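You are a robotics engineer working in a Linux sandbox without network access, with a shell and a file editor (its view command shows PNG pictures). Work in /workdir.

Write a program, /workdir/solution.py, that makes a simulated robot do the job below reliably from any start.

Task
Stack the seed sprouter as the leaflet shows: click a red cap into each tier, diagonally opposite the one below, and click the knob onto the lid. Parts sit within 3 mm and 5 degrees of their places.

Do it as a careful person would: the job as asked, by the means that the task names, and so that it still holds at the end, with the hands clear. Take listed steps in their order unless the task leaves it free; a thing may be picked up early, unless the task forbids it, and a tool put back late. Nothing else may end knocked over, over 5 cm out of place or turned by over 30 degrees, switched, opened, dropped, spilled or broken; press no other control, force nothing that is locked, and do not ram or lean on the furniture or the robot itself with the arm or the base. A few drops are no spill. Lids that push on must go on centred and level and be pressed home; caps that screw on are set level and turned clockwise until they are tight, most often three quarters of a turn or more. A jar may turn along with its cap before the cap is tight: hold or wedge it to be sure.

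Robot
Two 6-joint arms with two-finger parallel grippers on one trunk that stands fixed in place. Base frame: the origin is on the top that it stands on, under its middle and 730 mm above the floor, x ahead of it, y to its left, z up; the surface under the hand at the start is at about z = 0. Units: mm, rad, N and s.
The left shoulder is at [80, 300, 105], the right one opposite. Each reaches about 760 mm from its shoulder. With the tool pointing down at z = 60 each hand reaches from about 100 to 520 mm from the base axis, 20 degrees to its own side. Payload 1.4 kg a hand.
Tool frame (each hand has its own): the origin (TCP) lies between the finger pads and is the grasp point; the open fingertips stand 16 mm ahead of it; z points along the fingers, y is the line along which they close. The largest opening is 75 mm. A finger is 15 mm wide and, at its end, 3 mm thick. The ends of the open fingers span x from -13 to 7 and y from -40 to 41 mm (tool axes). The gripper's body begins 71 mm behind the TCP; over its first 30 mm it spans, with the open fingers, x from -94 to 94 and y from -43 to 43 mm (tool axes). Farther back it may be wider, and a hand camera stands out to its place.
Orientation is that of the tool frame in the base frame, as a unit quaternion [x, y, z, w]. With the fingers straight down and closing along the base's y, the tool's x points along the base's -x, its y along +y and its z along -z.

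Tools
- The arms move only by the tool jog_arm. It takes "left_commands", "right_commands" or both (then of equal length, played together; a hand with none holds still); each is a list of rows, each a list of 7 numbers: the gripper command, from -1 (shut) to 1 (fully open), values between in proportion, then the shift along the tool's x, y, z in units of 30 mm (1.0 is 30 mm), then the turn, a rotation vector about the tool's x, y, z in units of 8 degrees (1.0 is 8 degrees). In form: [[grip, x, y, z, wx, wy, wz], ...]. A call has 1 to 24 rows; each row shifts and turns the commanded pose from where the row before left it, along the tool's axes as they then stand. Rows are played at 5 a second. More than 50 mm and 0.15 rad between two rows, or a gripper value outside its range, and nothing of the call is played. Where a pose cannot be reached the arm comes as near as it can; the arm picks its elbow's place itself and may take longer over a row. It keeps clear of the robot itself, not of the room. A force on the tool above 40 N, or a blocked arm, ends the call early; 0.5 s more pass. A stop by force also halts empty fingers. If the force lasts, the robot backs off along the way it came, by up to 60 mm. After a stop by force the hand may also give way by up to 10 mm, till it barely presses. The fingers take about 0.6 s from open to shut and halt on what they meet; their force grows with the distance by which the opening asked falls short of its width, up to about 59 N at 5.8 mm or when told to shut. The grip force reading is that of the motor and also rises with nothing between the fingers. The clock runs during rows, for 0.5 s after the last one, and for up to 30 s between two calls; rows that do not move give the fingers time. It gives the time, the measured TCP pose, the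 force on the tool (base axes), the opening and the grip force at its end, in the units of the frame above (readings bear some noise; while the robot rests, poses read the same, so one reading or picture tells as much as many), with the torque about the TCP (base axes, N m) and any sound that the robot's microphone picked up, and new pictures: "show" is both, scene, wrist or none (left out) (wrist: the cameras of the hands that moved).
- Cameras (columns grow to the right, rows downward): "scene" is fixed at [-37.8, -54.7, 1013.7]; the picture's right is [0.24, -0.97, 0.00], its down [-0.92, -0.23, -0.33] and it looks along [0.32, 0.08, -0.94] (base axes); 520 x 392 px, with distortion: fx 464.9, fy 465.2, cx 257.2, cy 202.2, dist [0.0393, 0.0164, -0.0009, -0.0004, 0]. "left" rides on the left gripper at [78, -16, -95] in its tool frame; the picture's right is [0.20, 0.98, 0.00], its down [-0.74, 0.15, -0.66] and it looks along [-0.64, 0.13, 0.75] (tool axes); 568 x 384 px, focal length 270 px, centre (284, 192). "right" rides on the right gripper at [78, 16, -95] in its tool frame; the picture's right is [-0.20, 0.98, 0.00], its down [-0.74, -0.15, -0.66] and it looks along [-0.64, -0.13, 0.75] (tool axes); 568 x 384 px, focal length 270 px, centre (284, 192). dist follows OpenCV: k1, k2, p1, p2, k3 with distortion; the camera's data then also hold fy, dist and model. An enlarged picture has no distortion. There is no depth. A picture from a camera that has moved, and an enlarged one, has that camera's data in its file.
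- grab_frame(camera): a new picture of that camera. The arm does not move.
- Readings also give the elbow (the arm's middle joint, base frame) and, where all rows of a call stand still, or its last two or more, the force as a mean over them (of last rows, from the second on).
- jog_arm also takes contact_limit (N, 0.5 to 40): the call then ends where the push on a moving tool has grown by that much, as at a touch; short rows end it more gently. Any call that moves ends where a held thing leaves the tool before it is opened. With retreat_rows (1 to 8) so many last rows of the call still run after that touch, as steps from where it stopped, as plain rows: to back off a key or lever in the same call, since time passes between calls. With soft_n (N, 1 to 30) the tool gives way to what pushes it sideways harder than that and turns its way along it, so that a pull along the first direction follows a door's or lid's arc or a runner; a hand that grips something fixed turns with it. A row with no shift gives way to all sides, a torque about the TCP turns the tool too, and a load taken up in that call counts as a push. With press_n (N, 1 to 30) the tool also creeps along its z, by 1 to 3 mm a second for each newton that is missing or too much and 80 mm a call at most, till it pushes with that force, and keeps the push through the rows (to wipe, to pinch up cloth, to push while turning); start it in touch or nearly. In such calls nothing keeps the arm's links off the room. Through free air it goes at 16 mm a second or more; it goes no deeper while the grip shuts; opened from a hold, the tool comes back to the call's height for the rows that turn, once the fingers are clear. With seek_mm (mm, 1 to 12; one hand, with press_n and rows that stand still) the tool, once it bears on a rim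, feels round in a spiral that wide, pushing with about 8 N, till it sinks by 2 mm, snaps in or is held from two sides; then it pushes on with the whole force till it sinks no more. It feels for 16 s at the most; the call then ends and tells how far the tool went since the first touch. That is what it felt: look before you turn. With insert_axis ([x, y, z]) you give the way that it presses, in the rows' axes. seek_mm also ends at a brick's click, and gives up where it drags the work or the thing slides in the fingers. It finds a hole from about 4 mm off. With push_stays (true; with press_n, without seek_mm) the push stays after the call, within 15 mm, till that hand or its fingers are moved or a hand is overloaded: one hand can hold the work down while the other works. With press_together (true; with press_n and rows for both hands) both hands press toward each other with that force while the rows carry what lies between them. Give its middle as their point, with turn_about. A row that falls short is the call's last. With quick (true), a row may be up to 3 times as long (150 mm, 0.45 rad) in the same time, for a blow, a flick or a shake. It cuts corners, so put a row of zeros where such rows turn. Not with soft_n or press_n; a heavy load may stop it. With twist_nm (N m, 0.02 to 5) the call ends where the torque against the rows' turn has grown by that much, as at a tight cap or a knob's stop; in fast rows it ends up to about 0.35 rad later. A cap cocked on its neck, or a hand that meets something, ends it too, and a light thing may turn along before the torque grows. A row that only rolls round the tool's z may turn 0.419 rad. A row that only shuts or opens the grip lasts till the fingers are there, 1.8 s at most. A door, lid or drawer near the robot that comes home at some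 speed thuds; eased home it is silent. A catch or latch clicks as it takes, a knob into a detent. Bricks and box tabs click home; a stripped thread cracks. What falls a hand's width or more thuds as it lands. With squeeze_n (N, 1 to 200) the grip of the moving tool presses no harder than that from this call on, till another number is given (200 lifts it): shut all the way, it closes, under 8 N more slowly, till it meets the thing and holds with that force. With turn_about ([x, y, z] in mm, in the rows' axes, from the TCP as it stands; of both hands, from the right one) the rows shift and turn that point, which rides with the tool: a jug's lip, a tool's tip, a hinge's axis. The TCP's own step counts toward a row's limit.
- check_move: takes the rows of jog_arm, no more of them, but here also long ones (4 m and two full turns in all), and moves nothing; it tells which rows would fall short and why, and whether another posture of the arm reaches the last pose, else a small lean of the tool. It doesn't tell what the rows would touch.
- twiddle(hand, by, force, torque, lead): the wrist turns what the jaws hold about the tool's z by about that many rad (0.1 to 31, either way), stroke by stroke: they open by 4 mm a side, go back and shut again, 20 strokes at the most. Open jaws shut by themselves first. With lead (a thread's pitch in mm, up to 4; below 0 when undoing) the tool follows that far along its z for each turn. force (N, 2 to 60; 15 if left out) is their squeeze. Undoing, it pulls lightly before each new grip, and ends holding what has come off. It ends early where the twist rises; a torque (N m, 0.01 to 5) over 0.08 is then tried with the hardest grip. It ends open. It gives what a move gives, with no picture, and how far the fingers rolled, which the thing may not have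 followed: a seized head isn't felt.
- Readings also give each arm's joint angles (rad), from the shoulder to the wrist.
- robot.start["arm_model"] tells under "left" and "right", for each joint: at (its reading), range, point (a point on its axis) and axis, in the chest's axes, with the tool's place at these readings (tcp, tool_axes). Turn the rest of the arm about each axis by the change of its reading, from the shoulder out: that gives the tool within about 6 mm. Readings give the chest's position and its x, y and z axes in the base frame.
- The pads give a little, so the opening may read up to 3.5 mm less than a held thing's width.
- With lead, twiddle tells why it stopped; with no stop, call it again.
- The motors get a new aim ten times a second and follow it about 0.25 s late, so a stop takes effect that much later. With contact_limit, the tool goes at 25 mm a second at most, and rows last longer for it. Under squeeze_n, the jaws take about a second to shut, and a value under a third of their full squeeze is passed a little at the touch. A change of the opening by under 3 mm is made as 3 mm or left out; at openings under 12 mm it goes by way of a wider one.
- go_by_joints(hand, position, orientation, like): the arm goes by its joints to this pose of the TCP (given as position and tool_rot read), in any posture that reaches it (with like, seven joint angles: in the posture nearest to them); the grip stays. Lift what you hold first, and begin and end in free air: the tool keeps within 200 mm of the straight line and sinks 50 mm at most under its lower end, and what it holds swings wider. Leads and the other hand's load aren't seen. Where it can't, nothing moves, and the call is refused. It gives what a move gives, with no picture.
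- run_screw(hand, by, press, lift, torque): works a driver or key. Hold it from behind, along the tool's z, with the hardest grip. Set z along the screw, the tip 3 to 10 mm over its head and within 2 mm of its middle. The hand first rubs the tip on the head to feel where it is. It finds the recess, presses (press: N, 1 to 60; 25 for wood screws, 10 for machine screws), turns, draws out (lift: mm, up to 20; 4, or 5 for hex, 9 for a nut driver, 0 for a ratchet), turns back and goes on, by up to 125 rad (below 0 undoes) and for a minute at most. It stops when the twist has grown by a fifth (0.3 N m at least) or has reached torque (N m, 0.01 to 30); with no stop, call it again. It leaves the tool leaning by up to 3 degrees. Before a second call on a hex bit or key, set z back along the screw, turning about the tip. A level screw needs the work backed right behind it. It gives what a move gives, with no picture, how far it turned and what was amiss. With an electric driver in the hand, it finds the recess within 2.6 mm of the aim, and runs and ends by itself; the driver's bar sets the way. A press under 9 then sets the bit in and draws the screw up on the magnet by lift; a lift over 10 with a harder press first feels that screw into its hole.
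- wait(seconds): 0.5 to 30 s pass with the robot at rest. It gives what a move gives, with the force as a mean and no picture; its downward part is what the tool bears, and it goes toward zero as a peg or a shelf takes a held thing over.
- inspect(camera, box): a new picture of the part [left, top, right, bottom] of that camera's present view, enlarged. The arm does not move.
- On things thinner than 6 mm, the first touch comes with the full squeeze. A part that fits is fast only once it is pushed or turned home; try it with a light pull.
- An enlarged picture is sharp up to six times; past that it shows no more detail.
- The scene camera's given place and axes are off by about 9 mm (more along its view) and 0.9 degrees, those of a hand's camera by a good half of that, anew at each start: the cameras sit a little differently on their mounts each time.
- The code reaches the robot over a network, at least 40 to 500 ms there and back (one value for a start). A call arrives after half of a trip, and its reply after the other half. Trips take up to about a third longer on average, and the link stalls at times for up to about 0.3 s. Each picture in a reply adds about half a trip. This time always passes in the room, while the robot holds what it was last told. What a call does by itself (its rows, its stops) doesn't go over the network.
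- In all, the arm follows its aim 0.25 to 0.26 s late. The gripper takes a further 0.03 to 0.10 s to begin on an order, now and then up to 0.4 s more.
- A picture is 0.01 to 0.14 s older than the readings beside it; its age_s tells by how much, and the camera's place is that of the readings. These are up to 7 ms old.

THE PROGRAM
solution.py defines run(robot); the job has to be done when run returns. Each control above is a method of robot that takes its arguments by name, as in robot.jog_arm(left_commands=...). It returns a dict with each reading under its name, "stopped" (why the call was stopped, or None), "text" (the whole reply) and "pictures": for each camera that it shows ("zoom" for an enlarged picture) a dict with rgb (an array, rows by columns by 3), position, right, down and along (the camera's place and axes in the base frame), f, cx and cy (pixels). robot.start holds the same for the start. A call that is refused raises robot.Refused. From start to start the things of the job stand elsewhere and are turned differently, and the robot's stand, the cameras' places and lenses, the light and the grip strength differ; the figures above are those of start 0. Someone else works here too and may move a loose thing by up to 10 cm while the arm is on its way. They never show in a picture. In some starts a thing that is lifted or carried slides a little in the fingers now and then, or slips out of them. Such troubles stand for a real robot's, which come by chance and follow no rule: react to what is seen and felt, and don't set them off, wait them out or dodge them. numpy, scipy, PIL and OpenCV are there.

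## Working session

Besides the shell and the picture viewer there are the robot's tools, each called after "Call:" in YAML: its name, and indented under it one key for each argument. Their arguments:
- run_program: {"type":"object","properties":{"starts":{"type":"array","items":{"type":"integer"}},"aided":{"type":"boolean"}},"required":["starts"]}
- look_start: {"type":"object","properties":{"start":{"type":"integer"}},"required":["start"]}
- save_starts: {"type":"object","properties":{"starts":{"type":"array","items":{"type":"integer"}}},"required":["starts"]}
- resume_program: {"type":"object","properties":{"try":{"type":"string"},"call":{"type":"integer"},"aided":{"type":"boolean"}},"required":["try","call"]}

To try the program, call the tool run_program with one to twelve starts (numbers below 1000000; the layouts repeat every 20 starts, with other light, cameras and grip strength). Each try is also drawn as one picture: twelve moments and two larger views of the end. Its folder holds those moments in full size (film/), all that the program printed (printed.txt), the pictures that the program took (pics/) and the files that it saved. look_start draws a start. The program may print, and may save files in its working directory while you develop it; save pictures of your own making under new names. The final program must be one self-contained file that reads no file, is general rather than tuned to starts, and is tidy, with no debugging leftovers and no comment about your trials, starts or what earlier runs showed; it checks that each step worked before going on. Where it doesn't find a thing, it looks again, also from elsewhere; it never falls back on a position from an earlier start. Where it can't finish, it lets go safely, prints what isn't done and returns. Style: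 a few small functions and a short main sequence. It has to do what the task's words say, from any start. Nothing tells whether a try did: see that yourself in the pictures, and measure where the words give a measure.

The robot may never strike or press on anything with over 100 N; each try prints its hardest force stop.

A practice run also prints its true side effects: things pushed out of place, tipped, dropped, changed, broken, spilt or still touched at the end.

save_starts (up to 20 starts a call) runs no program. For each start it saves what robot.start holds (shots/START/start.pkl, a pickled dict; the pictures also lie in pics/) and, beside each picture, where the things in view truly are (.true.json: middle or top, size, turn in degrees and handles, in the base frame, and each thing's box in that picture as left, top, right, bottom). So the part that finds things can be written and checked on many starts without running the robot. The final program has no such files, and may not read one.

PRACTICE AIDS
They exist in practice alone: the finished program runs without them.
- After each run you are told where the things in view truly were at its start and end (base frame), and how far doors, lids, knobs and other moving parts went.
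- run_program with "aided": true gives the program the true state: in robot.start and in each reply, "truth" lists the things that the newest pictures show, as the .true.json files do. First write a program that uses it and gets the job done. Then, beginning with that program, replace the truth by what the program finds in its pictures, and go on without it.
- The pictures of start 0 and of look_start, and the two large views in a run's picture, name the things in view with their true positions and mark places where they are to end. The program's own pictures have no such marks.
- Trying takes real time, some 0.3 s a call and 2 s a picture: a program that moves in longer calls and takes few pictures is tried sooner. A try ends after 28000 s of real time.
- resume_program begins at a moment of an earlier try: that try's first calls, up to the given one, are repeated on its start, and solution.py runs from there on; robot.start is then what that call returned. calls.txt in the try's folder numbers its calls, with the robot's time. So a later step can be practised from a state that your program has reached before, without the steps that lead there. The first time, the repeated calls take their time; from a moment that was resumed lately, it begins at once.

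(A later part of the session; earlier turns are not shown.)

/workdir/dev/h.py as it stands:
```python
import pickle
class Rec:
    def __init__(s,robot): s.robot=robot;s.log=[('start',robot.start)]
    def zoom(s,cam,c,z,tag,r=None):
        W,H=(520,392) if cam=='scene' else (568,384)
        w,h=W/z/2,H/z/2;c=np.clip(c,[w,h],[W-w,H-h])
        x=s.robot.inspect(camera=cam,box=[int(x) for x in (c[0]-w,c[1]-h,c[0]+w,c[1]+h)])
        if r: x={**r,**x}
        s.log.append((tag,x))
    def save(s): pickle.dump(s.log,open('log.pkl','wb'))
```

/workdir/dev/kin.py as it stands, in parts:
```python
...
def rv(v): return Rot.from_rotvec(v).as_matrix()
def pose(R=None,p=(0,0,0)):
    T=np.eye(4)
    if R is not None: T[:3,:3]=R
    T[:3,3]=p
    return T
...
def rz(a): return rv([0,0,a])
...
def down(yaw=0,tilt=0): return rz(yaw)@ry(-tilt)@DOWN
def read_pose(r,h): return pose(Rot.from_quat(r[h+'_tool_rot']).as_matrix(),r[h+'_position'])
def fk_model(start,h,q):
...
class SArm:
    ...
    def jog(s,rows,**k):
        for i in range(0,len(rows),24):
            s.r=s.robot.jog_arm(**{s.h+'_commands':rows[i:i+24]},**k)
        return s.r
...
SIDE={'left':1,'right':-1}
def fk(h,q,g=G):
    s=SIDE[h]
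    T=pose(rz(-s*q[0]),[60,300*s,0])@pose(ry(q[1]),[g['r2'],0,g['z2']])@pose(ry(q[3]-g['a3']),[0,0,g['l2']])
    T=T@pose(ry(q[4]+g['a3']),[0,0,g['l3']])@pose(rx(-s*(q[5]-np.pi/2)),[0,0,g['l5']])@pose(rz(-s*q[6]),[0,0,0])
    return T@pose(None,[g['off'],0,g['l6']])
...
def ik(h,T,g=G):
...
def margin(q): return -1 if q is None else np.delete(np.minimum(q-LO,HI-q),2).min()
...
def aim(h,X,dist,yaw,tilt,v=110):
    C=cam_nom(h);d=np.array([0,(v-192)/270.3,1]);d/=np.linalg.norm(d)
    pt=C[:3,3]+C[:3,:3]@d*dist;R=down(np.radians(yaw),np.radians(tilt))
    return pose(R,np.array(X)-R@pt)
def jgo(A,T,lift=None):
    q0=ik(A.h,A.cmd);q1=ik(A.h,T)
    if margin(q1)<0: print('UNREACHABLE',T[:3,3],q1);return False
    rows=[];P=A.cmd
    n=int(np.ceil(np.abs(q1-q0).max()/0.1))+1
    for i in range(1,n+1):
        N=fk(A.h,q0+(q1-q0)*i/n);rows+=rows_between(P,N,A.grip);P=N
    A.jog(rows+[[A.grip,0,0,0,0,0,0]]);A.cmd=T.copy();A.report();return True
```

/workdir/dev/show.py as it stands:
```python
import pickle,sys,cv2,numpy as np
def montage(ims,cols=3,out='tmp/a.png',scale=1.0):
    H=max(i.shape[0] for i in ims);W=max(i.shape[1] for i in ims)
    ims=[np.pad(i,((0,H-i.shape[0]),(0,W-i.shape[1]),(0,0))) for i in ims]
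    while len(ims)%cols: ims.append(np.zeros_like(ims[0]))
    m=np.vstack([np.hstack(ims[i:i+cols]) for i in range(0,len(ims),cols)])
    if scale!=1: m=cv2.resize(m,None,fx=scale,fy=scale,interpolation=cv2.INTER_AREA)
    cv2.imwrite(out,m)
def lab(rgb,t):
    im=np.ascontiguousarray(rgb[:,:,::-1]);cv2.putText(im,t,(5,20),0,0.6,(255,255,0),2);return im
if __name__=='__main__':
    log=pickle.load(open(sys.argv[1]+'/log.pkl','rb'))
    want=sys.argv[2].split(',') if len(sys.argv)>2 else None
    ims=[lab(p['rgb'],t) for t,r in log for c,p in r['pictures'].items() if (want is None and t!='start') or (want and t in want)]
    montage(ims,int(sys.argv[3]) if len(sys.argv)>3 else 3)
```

Call:
run_program:
  starts: [5]
  aided: true

```text
start 5: the program ran to its end; ended at 109 s after 53 calls; force stops 0; side effects: none; picture: runs/004_start5/film.png
truly, at the start (base frame, mm): sprouter base middle [276.0, -36.0, 25.0], turned 15.0 degrees; sprouting tier middle [268.0, 252.0, 32.0], turned -90.0 degrees; sprouting tier middle [446.0, 291.0, 32.0], turned 176.0 degrees; sprouting tier middle [268.0, -252.0, 32.0], turned -90.0 degrees; sprouter lid middle [472.0, -330.0, 22.0], turned 32.0 degrees; siphon cap middle [162.0, 389.0, 9.0], turned 72.0 degrees; siphon cap middle [379.0, 402.0, 19.0], turned -71.0 degrees; siphon cap middle [155.0, -349.0, 9.0], turned 78.0 degrees; sprouter knob middle [341.0, -392.0, 24.0], turned -124.0 degrees; sprouter tray board middle [345.0, 300.0, 5.0], turned -90.0 degrees; sprouter lid board middle [345.0, -300.0, 5.0], turned -90.0 degrees; leaflet middle [612.0, -14.0, 133.0], turned -90.0 degrees
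truly, at the end (base frame, mm): sprouter base middle [276.0, -36.0, 25.0], turned 15.0 degrees; sprouting tier middle [268.0, 252.0, 32.0], turned -90.0 degrees; sprouting tier middle [446.0, 291.0, 32.0], turned 176.0 degrees; sprouting tier middle [268.0, -252.0, 32.0], turned -90.0 degrees; sprouter lid middle [472.0, -330.0, 22.0], turned 32.0 degrees; siphon cap middle [162.0, 389.0, 9.0], turned 72.0 degrees; siphon cap middle [379.0, 402.0, 19.0], turned -71.0 degrees; siphon cap middle [155.0, -349.0, 9.0], turned 78.0 degrees; sprouter knob middle [341.0, -392.0, 24.0], turned -124.0 degrees; sprouter tray board middle [345.0, 300.0, 5.0], turned -90.0 degrees; sprouter lid board middle [345.0, -300.0, 5.0], turned -90.0 degrees; leaflet middle [612.0, -14.0, 133.0], turned -90.0 degrees
0.1, 0.2] q [0.74, 0.176, 0.0, 1.58, 1.393, 1.581, -0.991] None
left t 29.7 cmd [300. 130. 140.] err [-0.6  0.1 -1.8] [ 0.7  0.2 -0.5] F [1.3, 0.7, 0.5] q [0.478, 0.131, 0.0, 1.632, 1.386, 1.58, 1.255] None
left t 39.2 cmd [330. 350. 170.] err [-0.7  1.4 -1.7] [0.3 0.8 0.5] F [1.2, -1.0, 0.5] q [-0.188, -0.075, 0.0, 1.714, 1.22, 1.525, -0.175] None
right t 42.9 cmd [ 300. -250.  170.] err [-1.   0.5 -0.9] [0.2 0.1 0.7] F [-1.1, -0.1, -0.4] q [0.211, -0.197, 0.0, 1.817, 1.229, 1.625, 0.19] None
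UNREACHABLE [ 294.63280897 -249.76042302  128.2944542 ] [0.14978841 0.34737679 0.         1.51910667 1.62057158 1.51973485
 0.14087785]
right t 49.5 cmd [ 265.8 -225.4  128.3] err [0.2 2.2 1.4] [ 1.2 -0.6 -0.9] F [0.2, -0.2, 0.4] q [0.695, 0.049, 0.0, 1.855, 1.449, 1.822, -0.831] None
right t 59.4 cmd [ 274.1 -258.1  131.3] err [-0.2 -1.3 -0.9] [-0.4  0.2  1. ] F [0.7, 0.4, 0.5] q [-0.08, -0.045, 0.0, 1.888, 1.403, 1.436, 0.944] None
right t 66.8 cmd [ 256.4 -305.   116.9] err [-0.8 -0.4  0.6] [-0.6  0.2  0.2] F [1.1, 0.0, -0.4] q [-0.175, -0.298, 0.0, 2.094, 1.349, 1.145, -1.571] None
right t 75.5 cmd [ 246.9 -211.   121.2] err [-3.1 -0.1 -1.6] [0.4 0.6 0.2] F [-0.3, -0.1, -0.1] q [0.517, -0.26, 0.0, 2.051, 1.351, 1.908, 1.56] None
right t 80.3 cmd [ 300. -300.  170.] err [-4.6 -0.1 -3.1] [-0.3  0.9 -0.3] F [-2.0, 0.7, -0.8] q [0.003, -0.22, 0.0, 1.843, 1.234, 1.578, 0.007] None
UNREACHABLE [ 480.29130302 -327.76042302  128.34991808] None
right t 82.7 cmd [ 410.  -327.8  108.8] err [1.2 1.1 6.2] [-0.2 -0.2 -0.2] F [-0.2, -1.0, -0.4] q [-0.086, -0.007, 0.0, 1.913, 0.709, 1.532, -0.073] None
right t 86.4 cmd [ 455.8 -353.6  124.8] err [-2.3  0.9  1.6] [-0.3 -0.3 -0.2] F [-1.5, 0.3, -1.1] q [-0.098, 0.497, 0.0, 1.175, 1.389, 1.415, -1.136] None
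right t 92.3 cmd [ 459.6 -304.1  124.8] err [-1.5  0.3  1.5] [ 0.5 -0.1  0.5] F [-0.6, -0.8, 0.4] q [-0.044, 0.511, 0.0, 1.155, 1.379, 1.71, 0.99] None
right t 96.8 cmd [ 300. -200.  170.] err [ 1.8 -1.6  0.1] [-0.1  0.2 -0.9] F [-0.1, 0.4, 1.9] q [0.398, -0.124, 0.0, 1.751, 1.244, 1.689, 0.398] None
UNREACHABLE [283.94199202 -21.76113264 140.07215649] [0.88915208 0.90171939 0.         0.53524155 1.96639713 1.56652924
 0.01592576]
right t 101.6 cmd [295.2 -75.4 132.7] err [ 0.  -2.4  0.9] [-0.3 -0.3 -0.5] F [-1.1, -0.6, -1.1] q [0.759, 0.176, 0.0, 1.578, 1.321, 1.325, -1.318] None
right t 108.7 cmd [232.3 -32.9 132.7] err [ 0.4  0.5 -0.4] [-0.3  0.6  0.4] F [1.0, 1.2, -0.1] q [0.995, 0.145, 0.0, 1.621, 1.241, 1.782, 0.972] None
```

```bash
cd /workdir; python3 dev/show.py runs/004_start5 g-10_1.0,gz-10_1.0,gz-10_-1.0,g-100_1.0,gz-100_1.0,gz-100_-1.0,g45_1.0,gz45_-1.0,own_closed
```

```text
(no output)
```

View /workdir/tmp/a.png

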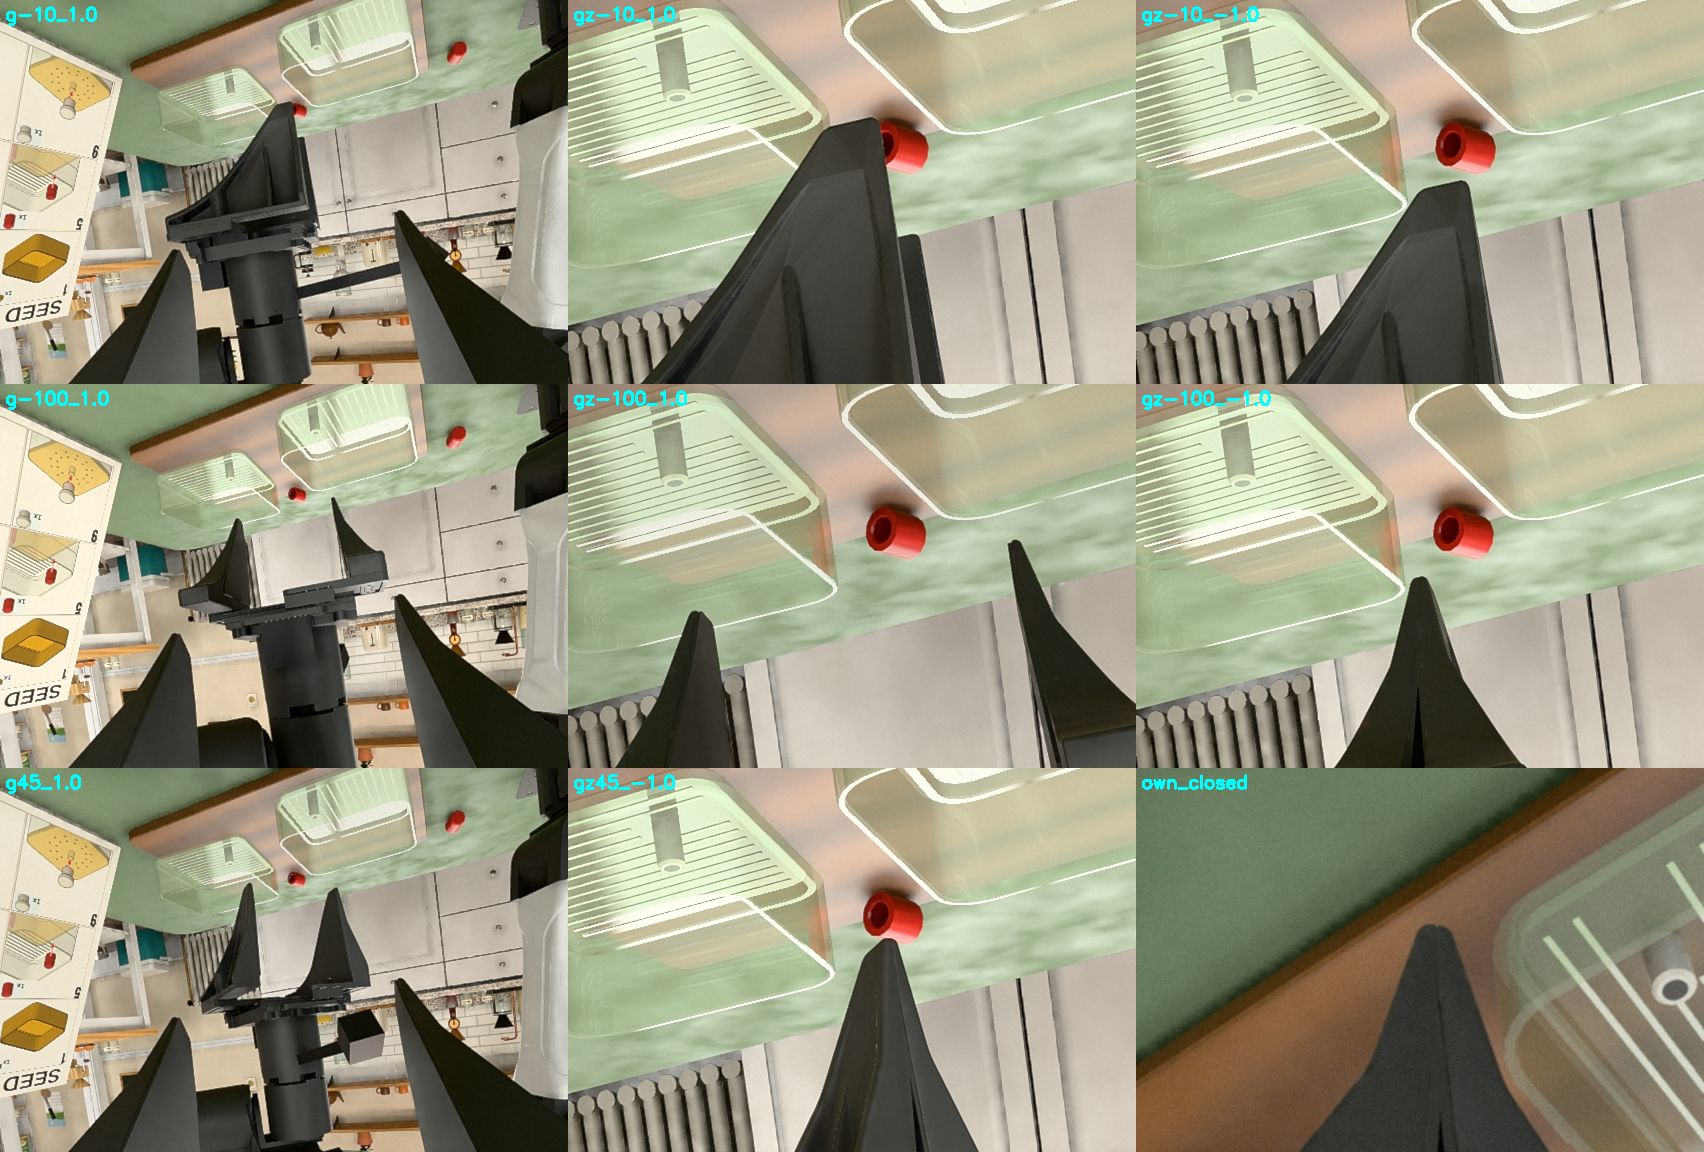

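```bash
cd /workdir; cat > dev/vis.py <<'E'
import cv2,numpy as np
from kin import *
def campose(p): return pose(np.array([p['right'],p['down'],p['along']]).T,p['position'])
def project(p,X,C=None):
    C=campose(p) if C is None else C
    d=(np.asarray(X,float)-C[:3,3])@C[:3,:3]
    return np.stack([p['cx']+p['f']*d[...,0]/d[...,2],p['cy']+p['f']*d[...,1]/d[...,2]],-1)
def rectify(p,T,ur,vr,res,ax=(0,1),C=None,grid=10):
    u=np.arange(ur[0],ur[1],res);v=np.arange(vr[0],vr[1],res);U,V=np.meshgrid(u,v)
    X=T[:3,3]+U[...,None]*T[:3,ax[0]]+V[...,None]*T[:3,ax[1]]
    m=project(p,X,C).astype(np.float32)
    im=cv2.remap(np.ascontiguousarray(p['rgb'][:,:,::-1]),m[...,0],m[...,1],cv2.INTER_CUBIC)
    if grid:
        o=im.copy()
        for a in range(int(np.ceil(ur[0]/grid))*grid,int(ur[1]),grid):
            x=int((a-ur[0])/res);cv2.line(o,(x,0),(x,im.shape[0]),(255,255,0) if a else (0,0,255),1)
            if a%(2*grid)==0: cv2.putText(im,str(a),(x,12),0,0.4,(255,0,0),1);cv2.putText(o,str(a),(x,12),0,0.4,(255,0,0),1)
        for a in range(int(np.ceil(vr[0]/grid))*grid,int(vr[1]),grid):
            y=int((a-vr[0])/res);cv2.line(o,(0,y),(im.shape[1],y),(255,255,0) if a else (0,0,255),1)
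            if a%(2*grid)==0: cv2.putText(im,str(a),(0,y),0,0.4,(255,0,0),1);cv2.putText(o,str(a),(0,y),0,0.4,(255,0,0),1)
        im=cv2.addWeighted(im,0.7,o,0.3,0)
    return im
E
cat > tmp/t.py <<'E'
import sys;sys.path.insert(0,'dev')
from vis import *;from show import *
log=dict(pickle.load(open('runs/004_start5/log.pkl','rb')))
ims=[]
for tag,ax,ur,vr,res in [('g-10_-1.0',(0,2),(-130,110),(-200,40),0.45),('g-100_1.0',(1,2),(-120,120),(-200,40),0.45),('g-100_-1.0',(1,2),(-120,120),(-200,40),0.45),('gz-10_-1.0',(0,2),(-60,30),(-50,40),0.17),('gz-100_-1.0',(1,2),(-45,45),(-50,40),0.17),('gz-100_1.0',(1,2),(-20,70),(-50,40),0.17)]:
    r=log[tag];ims.append(rectify(r['pictures']['zoom'],read_pose(r,'left'),ur,vr,res,ax));print(r['left_width'])
montage(ims,3)
E
python3 tmp/t.py
```

```text
0.0
75.0
0.0
0.0
0.0
75.0
```

View /workdir/tmp/a.png

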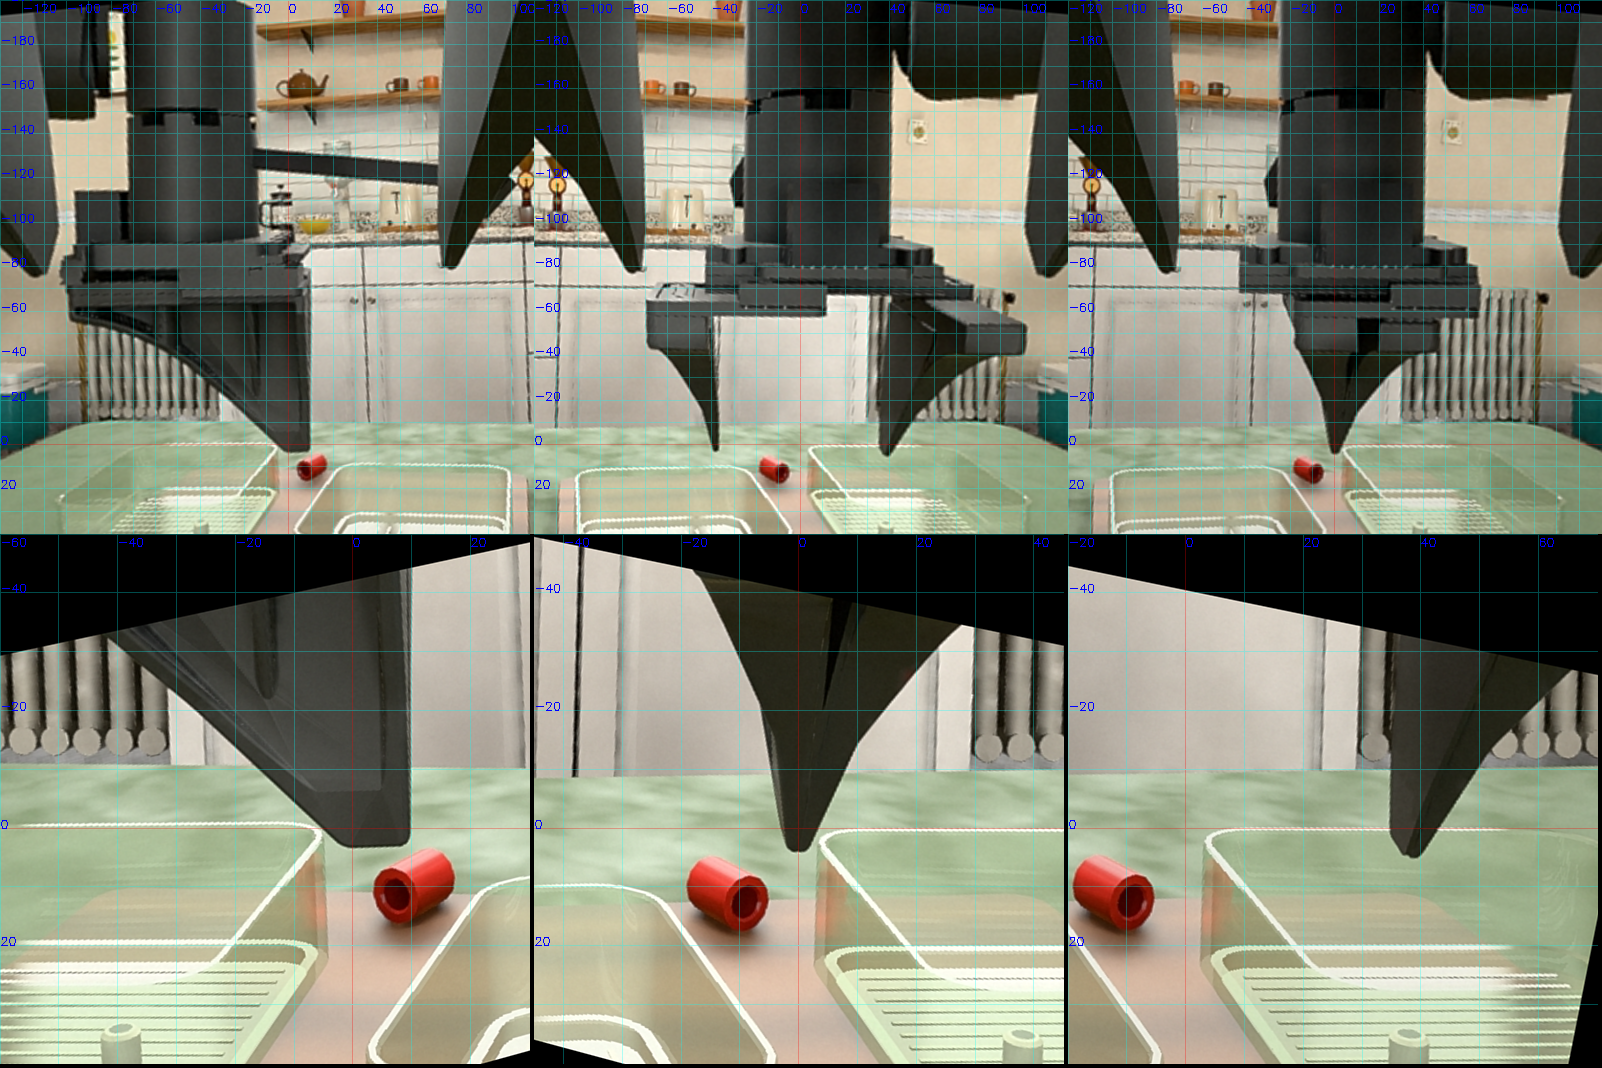

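```bash
cd /workdir; python3 dev/show.py runs/004_start5 t2,t3,t4,t5,l2,l3,l4,b2,b3
```

```text
(no output)
```

View /workdir/tmp/a.png

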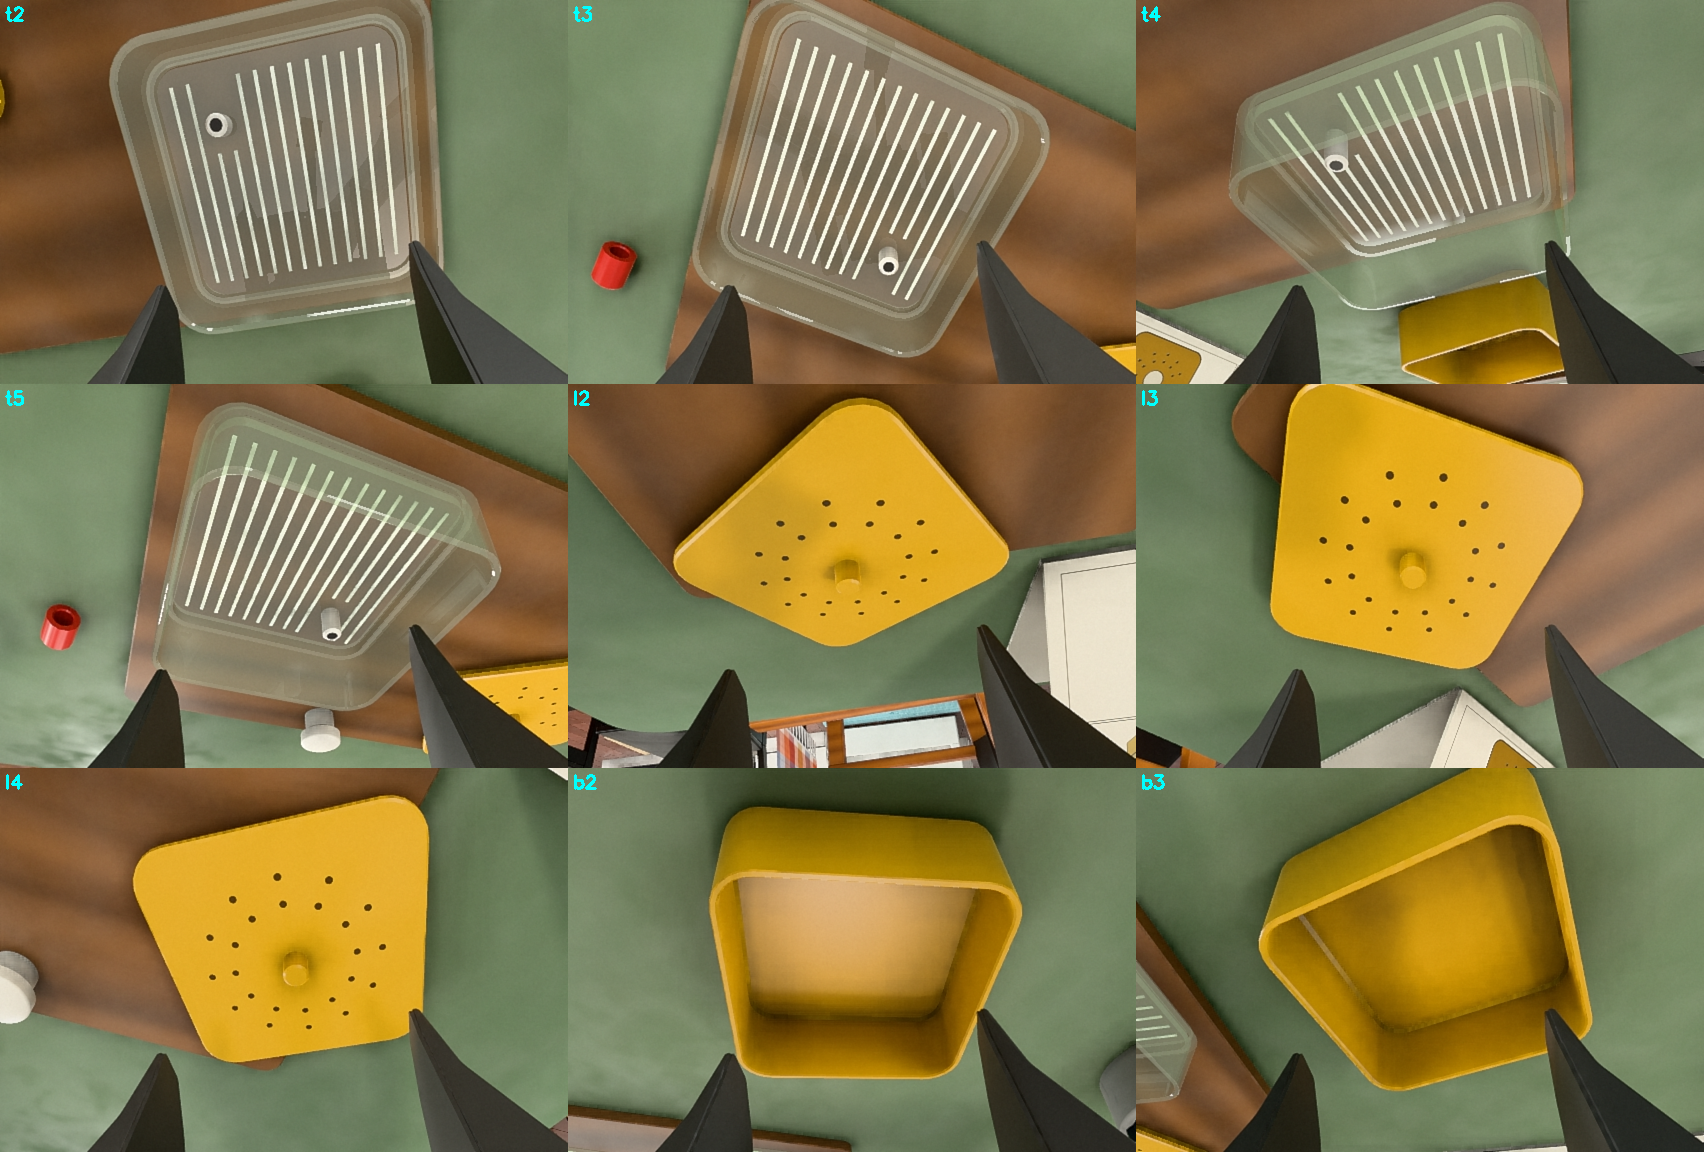

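```bash
cd /workdir; cat > tmp/t.py <<'E'
import sys;sys.path.insert(0,'dev')
from vis import *;from show import *
from scipy.optimize import least_squares
from scipy.ndimage import map_coordinates,gaussian_filter
log=dict(pickle.load(open('runs/004_start5/log.pkl','rb')))
# corner order: rib0 nozzle end, rib0 far end, rib12 nozzle end, rib12 far end, nozzle top
pts={'t2':[(170,88),(218,282),(379,44),(394,256),(216,125)],
't3':[(906-568,300),(995-568,130),(743-568,236),(799-568,39),(888-568,267)],
't5':[(346,642-384),(447,514-384),(187,605-384),(235,436-384),(331,635-384)],
't4':[(1269-1136,119),(1365-1136,242),(1500-1136,34),(1530-1136,197),(1336-1136,165)]}
def P(x): return pose(rv(x[:3]),x[3:6])
T0=pose(rz(np.radians(-90)),[268,-252,10])
tags=list(pts)
def model(g): # tier frame, z=0 at rib tops
    return np.array([[g[0],42,0],[-g[0],42,0],[g[0],-42,0],[-g[0],-42,0],g[1:4]])
def res(x):
    out=[]
    for i,t in enumerate(tags):
        p=log[t]['pictures']['zoom'];T=T0@P(x[4+6*i:10+6*i]);M=model(x[:4])
        out.append((project(p,M@T[:3,:3].T+T[:3,3])-pts[t]).ravel())
    return np.concatenate(out)
s=least_squares(res,np.r_[44,25,25,15,np.zeros(24)]);print(s.x[:4],np.abs(s.fun).max());print(s.x[4:].reshape(4,6).round(3))
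ims=[]
for z in (0,34):
  for i,t in enumerate(tags[:3]):
    ims.append(rectify(log[t]['pictures']['zoom'],T0@P(s.x[4+6*i:10+6*i])@pose(None,[0,0,z]),(-70,70),(-70,70),0.25))
montage(ims,3)
pickle.dump({t:T0@P(s.x[4+6*i:10+6*i]) for i,t in enumerate(tags)},open('tmp/tp.pkl','wb'))
E
python3 tmp/t.py
```

```text
[41.98950525 24.83375886 24.17424318 13.06040857] 1.2586717981736513
[[ 4.0000e-03 -3.1000e-02 -4.1000e-02 -1.5840e+00 -4.6200e+00  2.7448e+01]
 [ 2.0000e-02 -1.5000e-02 -4.2000e-02 -3.1390e+00  4.2800e-01  2.4821e+01]
 [ 4.2000e-02  2.1000e-02 -3.0000e-02 -1.5709e+01 -2.1770e+00  2.1528e+01]
 [-8.0000e-03 -1.5000e-02 -4.0000e-02  1.9136e+01 -7.3680e+00  2.0503e+01]]
```

View /workdir/tmp/a.png

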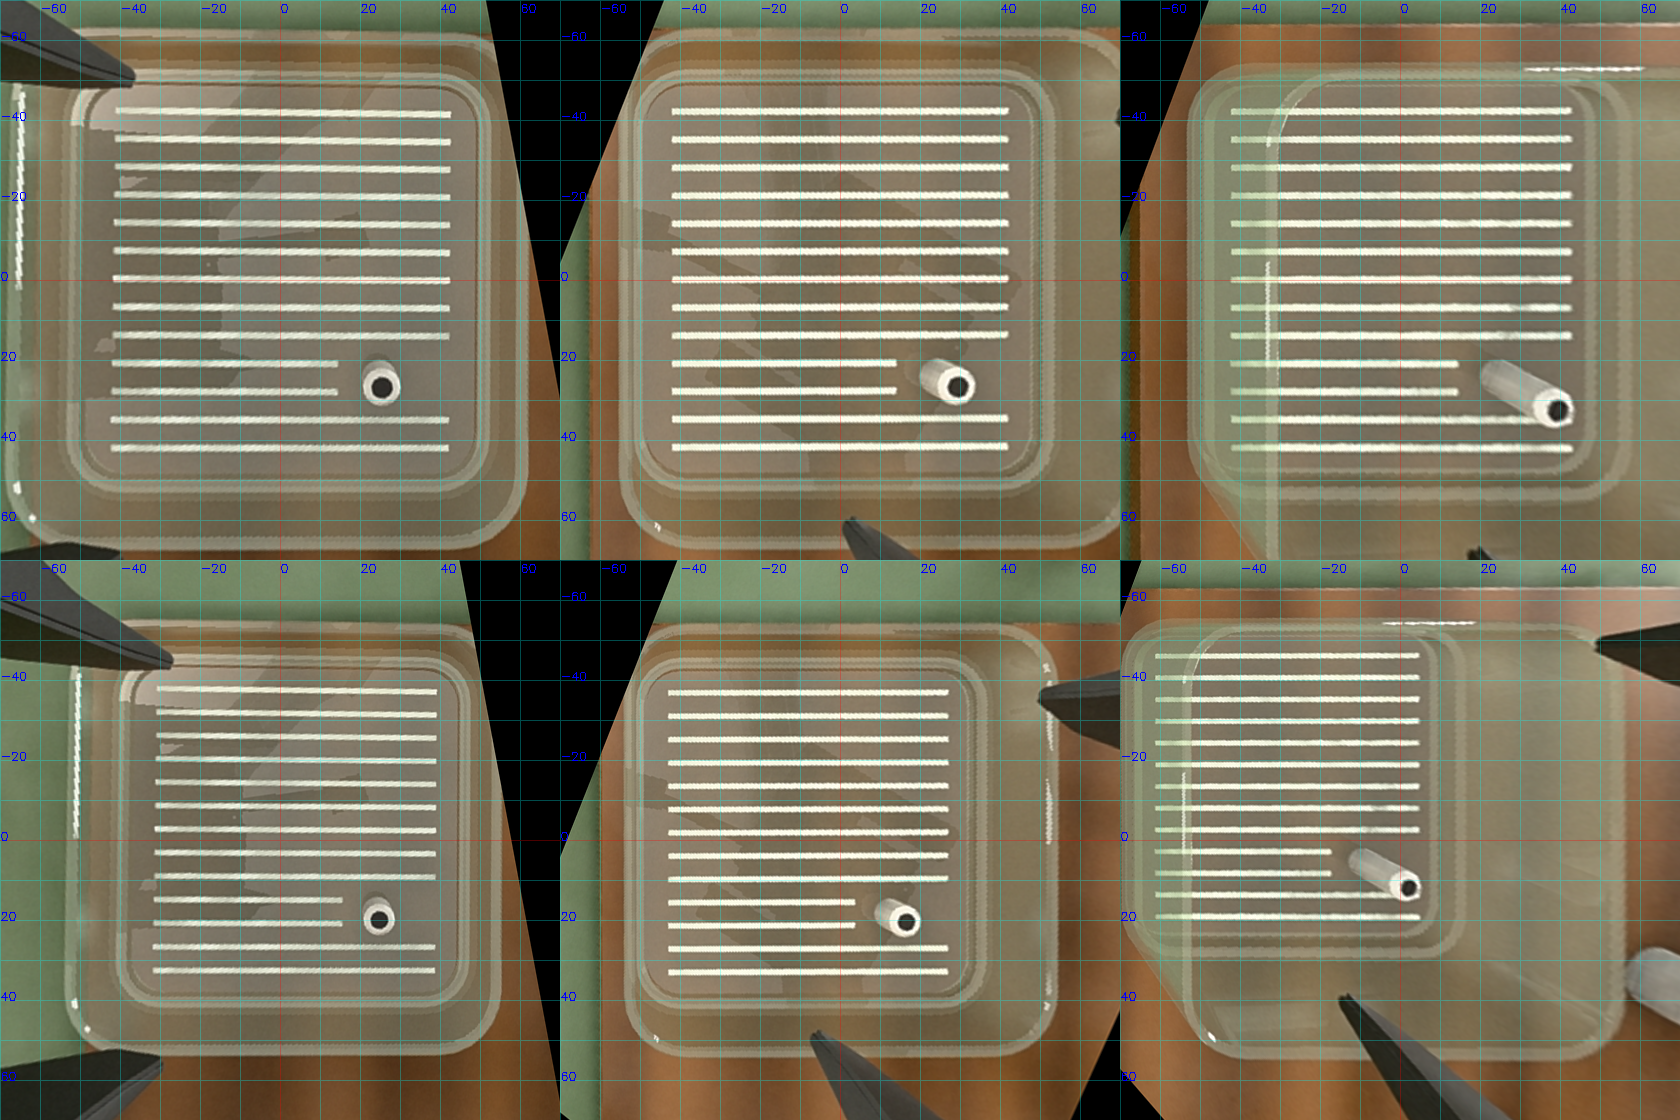

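```bash
cd /workdir; cat > dev/e3.py <<'E'
def run(robot):
    K=Rec(robot);rng=np.random.default_rng(1)
    A={h:SArm(robot,h) for h in SIDE}
    tiers=[np.array(t['centre']) for t in robot.start['truth'] if 'tier' in t['name']]
    for h,a in A.items(): jgo(a,fk(h,[-1.0,-0.2,0,1.5,1.3,1.57,0]))
    for h,a in A.items():
        s=SIDE[h]
        jgo(a,pose(down(-s*0.5,0.1),[200,s*150,150]))
        for g in (1.,0.,-1.):
            a.grip=g;a.jog([[g,0,0,0,0,0,0]]*3)
            K.zoom(h,(284,200),1.3,f'fing_{h}_{g}',a.r)
            K.zoom(h,(284,160),2.5 if g>0.5 else 4,f'fingz_{h}_{g}',a.r)
        a.grip=1.
        n=0
        while n<36:
            t=tiers[rng.integers(len(tiers))]
            az=np.degrees(np.arctan2(t[1]-300*s,t[0]-60))
            T=aim(h,t+[0,0,-15],rng.uniform(200,320),az+rng.uniform(-110,110),rng.uniform(-25,25),rng.uniform(90,130))
            q=ik(h,T)
            if margin(q)<0.05 or T[2,3]<115 or T[0,3]>400 or np.hypot(T[0,3]-60,T[1,3]-300*s)<190 or np.hypot(T[0,3],T[1,3])<220 or s*T[1,3]<-50: continue
            n+=1
            q0=ik(h,a.cmd)
            if min(fk(h,q0+(q-q0)*u)[2,3] for u in np.linspace(0,1,9))<105: n-=1;continue
            jgo(a,T);K.zoom(h,(284,115),1.7,f'v_{h}_{n}',{**a.r,'cmd':a.cmd,'tier':t})
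            if n%12==0:
                for j in (0,1,3,4,5,6):
                    for d in (0.04,0,-0.04,0):
                        qq=q.copy();qq[j]+=d
                        jgo(a,fk(h,qq))
                        if d==0 and n==12: K.zoom(h,(284,115),1.7,f'h_{h}_{n}_{j}',{**a.r,'cmd':a.cmd,'tier':t})
                        else: K.log.append((f'n_{h}_{j}',{**a.r,'cmd':a.cmd}))
        jgo(a,fk(h,[-1.0,-0.2,0,1.5,1.3,1.57,0]))
    K.save()
E
cat dev/kin.py dev/h.py dev/e3.py | sed 's/;A.report();return True/;return True/' > solution.py
```

```text
(no output)
```

Call:
run_program:
  starts: [5,14,2]
  aided: true

```text
start 5: the program ran to its end; ended at 612 s after 360 calls; force stops 0; side effects: none; picture: runs/005_start5/film.png
truly, at the start (base frame, mm): sprouter base middle [276.0, -36.0, 25.0], turned 15.0 degrees; sprouting tier middle [268.0, 252.0, 32.0], turned -90.0 degrees; sprouting tier middle [446.0, 291.0, 32.0], turned 176.0 degrees; sprouting tier middle [268.0, -252.0, 32.0], turned -90.0 degrees; sprouter lid middle [472.0, -330.0, 22.0], turned 32.0 degrees; siphon cap middle [162.0, 389.0, 9.0], turned 72.0 degrees; siphon cap middle [379.0, 402.0, 19.0], turned -71.0 degrees; siphon cap middle [155.0, -349.0, 9.0], turned 78.0 degrees; sprouter knob middle [341.0, -392.0, 24.0], turned -124.0 degrees; sprouter tray board middle [345.0, 300.0, 5.0], turned -90.0 degrees; sprouter lid board middle [345.0, -300.0, 5.0], turned -90.0 degrees; leaflet middle [612.0, -14.0, 133.0], turned -90.0 degrees
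truly, at the end (base frame, mm): sprouter base middle [276.0, -36.0, 25.0], turned 15.0 degrees; sprouting tier middle [268.0, 252.0, 32.0], turned -90.0 degrees; sprouting tier middle [446.0, 291.0, 32.0], turned 176.0 degrees; sprouting tier middle [268.0, -252.0, 32.0], turned -90.0 degrees; sprouter lid middle [472.0, -330.0, 22.0], turned 32.0 degrees; siphon cap middle [162.0, 389.0, 9.0], turned 72.0 degrees; siphon cap middle [379.0, 402.0, 19.0], turned -71.0 degrees; siphon cap middle [155.0, -349.0, 9.0], turned 78.0 degrees; sprouter lid board middle [345.0, -300.0, 5.0], turned -90.0 degrees; sprouter tray board middle [345.0, 300.0, 5.0], turned -90.0 degrees

start 14: the program ran to its end; ended at 592 s after 357 calls; force stops 0; side effects: none; picture: runs/005_start14/film.png
truly, at the start (base frame, mm): sprouter base middle [243.0, -27.0, 25.0], turned -127.0 degrees; sprouting tier middle [259.0, 226.0, 32.0], turned -117.0 degrees; sprouting tier middle [462.0, 314.0, 32.0], turned 1.0 degrees; sprouting tier middle [268.0, -252.0, 32.0], turned -90.0 degrees; sprouter lid middle [460.0, -339.0, 22.0], turned -165.0 degrees; siphon cap middle [167.0, 365.0, 9.0], turned 108.0 degrees; siphon cap middle [359.0, 403.0, 19.0], turned -120.0 degrees; siphon cap middle [163.0, -373.0, 9.0], turned 22.0 degrees; sprouter knob middle [448.0, -127.0, 14.0], turned 141.0 degrees; sprouter tray board middle [345.0, 300.0, 5.0], turned -90.0 degrees; sprouter lid board middle [345.0, -300.0, 5.0], turned -90.0 degrees; leaflet middle [610.0, 0.0, 133.0], turned -90.0 degrees
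truly, at the end (base frame, mm): sprouter base middle [243.0, -27.0, 25.0], turned -127.0 degrees; sprouting tier middle [259.0, 226.0, 32.0], turned -117.0 degrees; sprouting tier middle [462.0, 314.0, 32.0], turned 1.0 degrees; sprouting tier middle [268.0, -252.0, 32.0], turned -90.0 degrees; sprouter lid middle [460.0, -339.0, 22.0], turned -165.0 degrees; siphon cap middle [167.0, 365.0, 9.0], turned 108.0 degrees; siphon cap middle [359.0, 403.0, 19.0], turned -120.0 degrees; sprouter knob middle [448.0, -127.0, 14.0], turned 141.0 degrees; sprouter lid board middle [345.0, -300.0, 5.0], turned -90.0 degrees; sprouter tray board middle [345.0, 300.0, 5.0], turned -90.0 degrees

start 2: the program ran to its end; ended at 648 s after 359 calls; force stops 0; side effects: none; picture: runs/005_start2/film.png
truly, at the start (base frame, mm): sprouter base middle [245.0, -25.0, 25.0], turned 151.0 degrees; sprouting tier middle [268.0, 252.0, 32.0], turned -90.0 degrees; sprouting tier middle [422.0, 252.0, 32.0], turned -90.0 degrees; sprouting tier middle [270.0, -266.0, 32.0], turned -90.0 degrees; sprouter lid middle [485.0, -312.0, 22.0], turned -103.0 degrees; siphon cap middle [172.0, 329.0, 9.0], turned 55.0 degrees; siphon cap middle [428.0, 379.0, 19.0], turned -54.0 degrees; siphon cap middle [179.0, -381.0, 9.0], turned 111.0 degrees; sprouter knob middle [327.0, -433.0, 24.0], turned 63.0 degrees; sprouter tray board middle [345.0, 300.0, 5.0], turned -90.0 degrees; sprouter lid board middle [347.0, -314.0, 5.0], turned -90.0 degrees; leaflet middle [610.0, 0.0, 133.0], turned -90.0 degrees
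truly, at the end (base frame, mm): sprouter base middle [245.0, -25.0, 25.0], turned 151.0 degrees; sprouting tier middle [268.0, 252.0, 32.0], turned -90.0 degrees; sprouting tier middle [422.0, 252.0, 32.0], turned -90.0 degrees; sprouting tier middle [270.0, -266.0, 32.0], turned -90.0 degrees; sprouter lid middle [485.0, -312.0, 22.0], turned -103.0 degrees; siphon cap middle [172.0, 329.0, 9.0], turned 55.0 degrees; siphon cap middle [428.0, 379.0, 19.0], turned -54.0 degrees; siphon cap middle [179.0, -381.0, 9.0], turned 111.0 degrees; sprouter knob middle [327.0, -433.0, 24.0], turned 63.0 degrees; sprouter lid board middle [347.0, -314.0, 5.0], turned -90.0 degrees; sprouter tray board middle [345.0, 300.0, 5.0], turned -90.0 degrees
```

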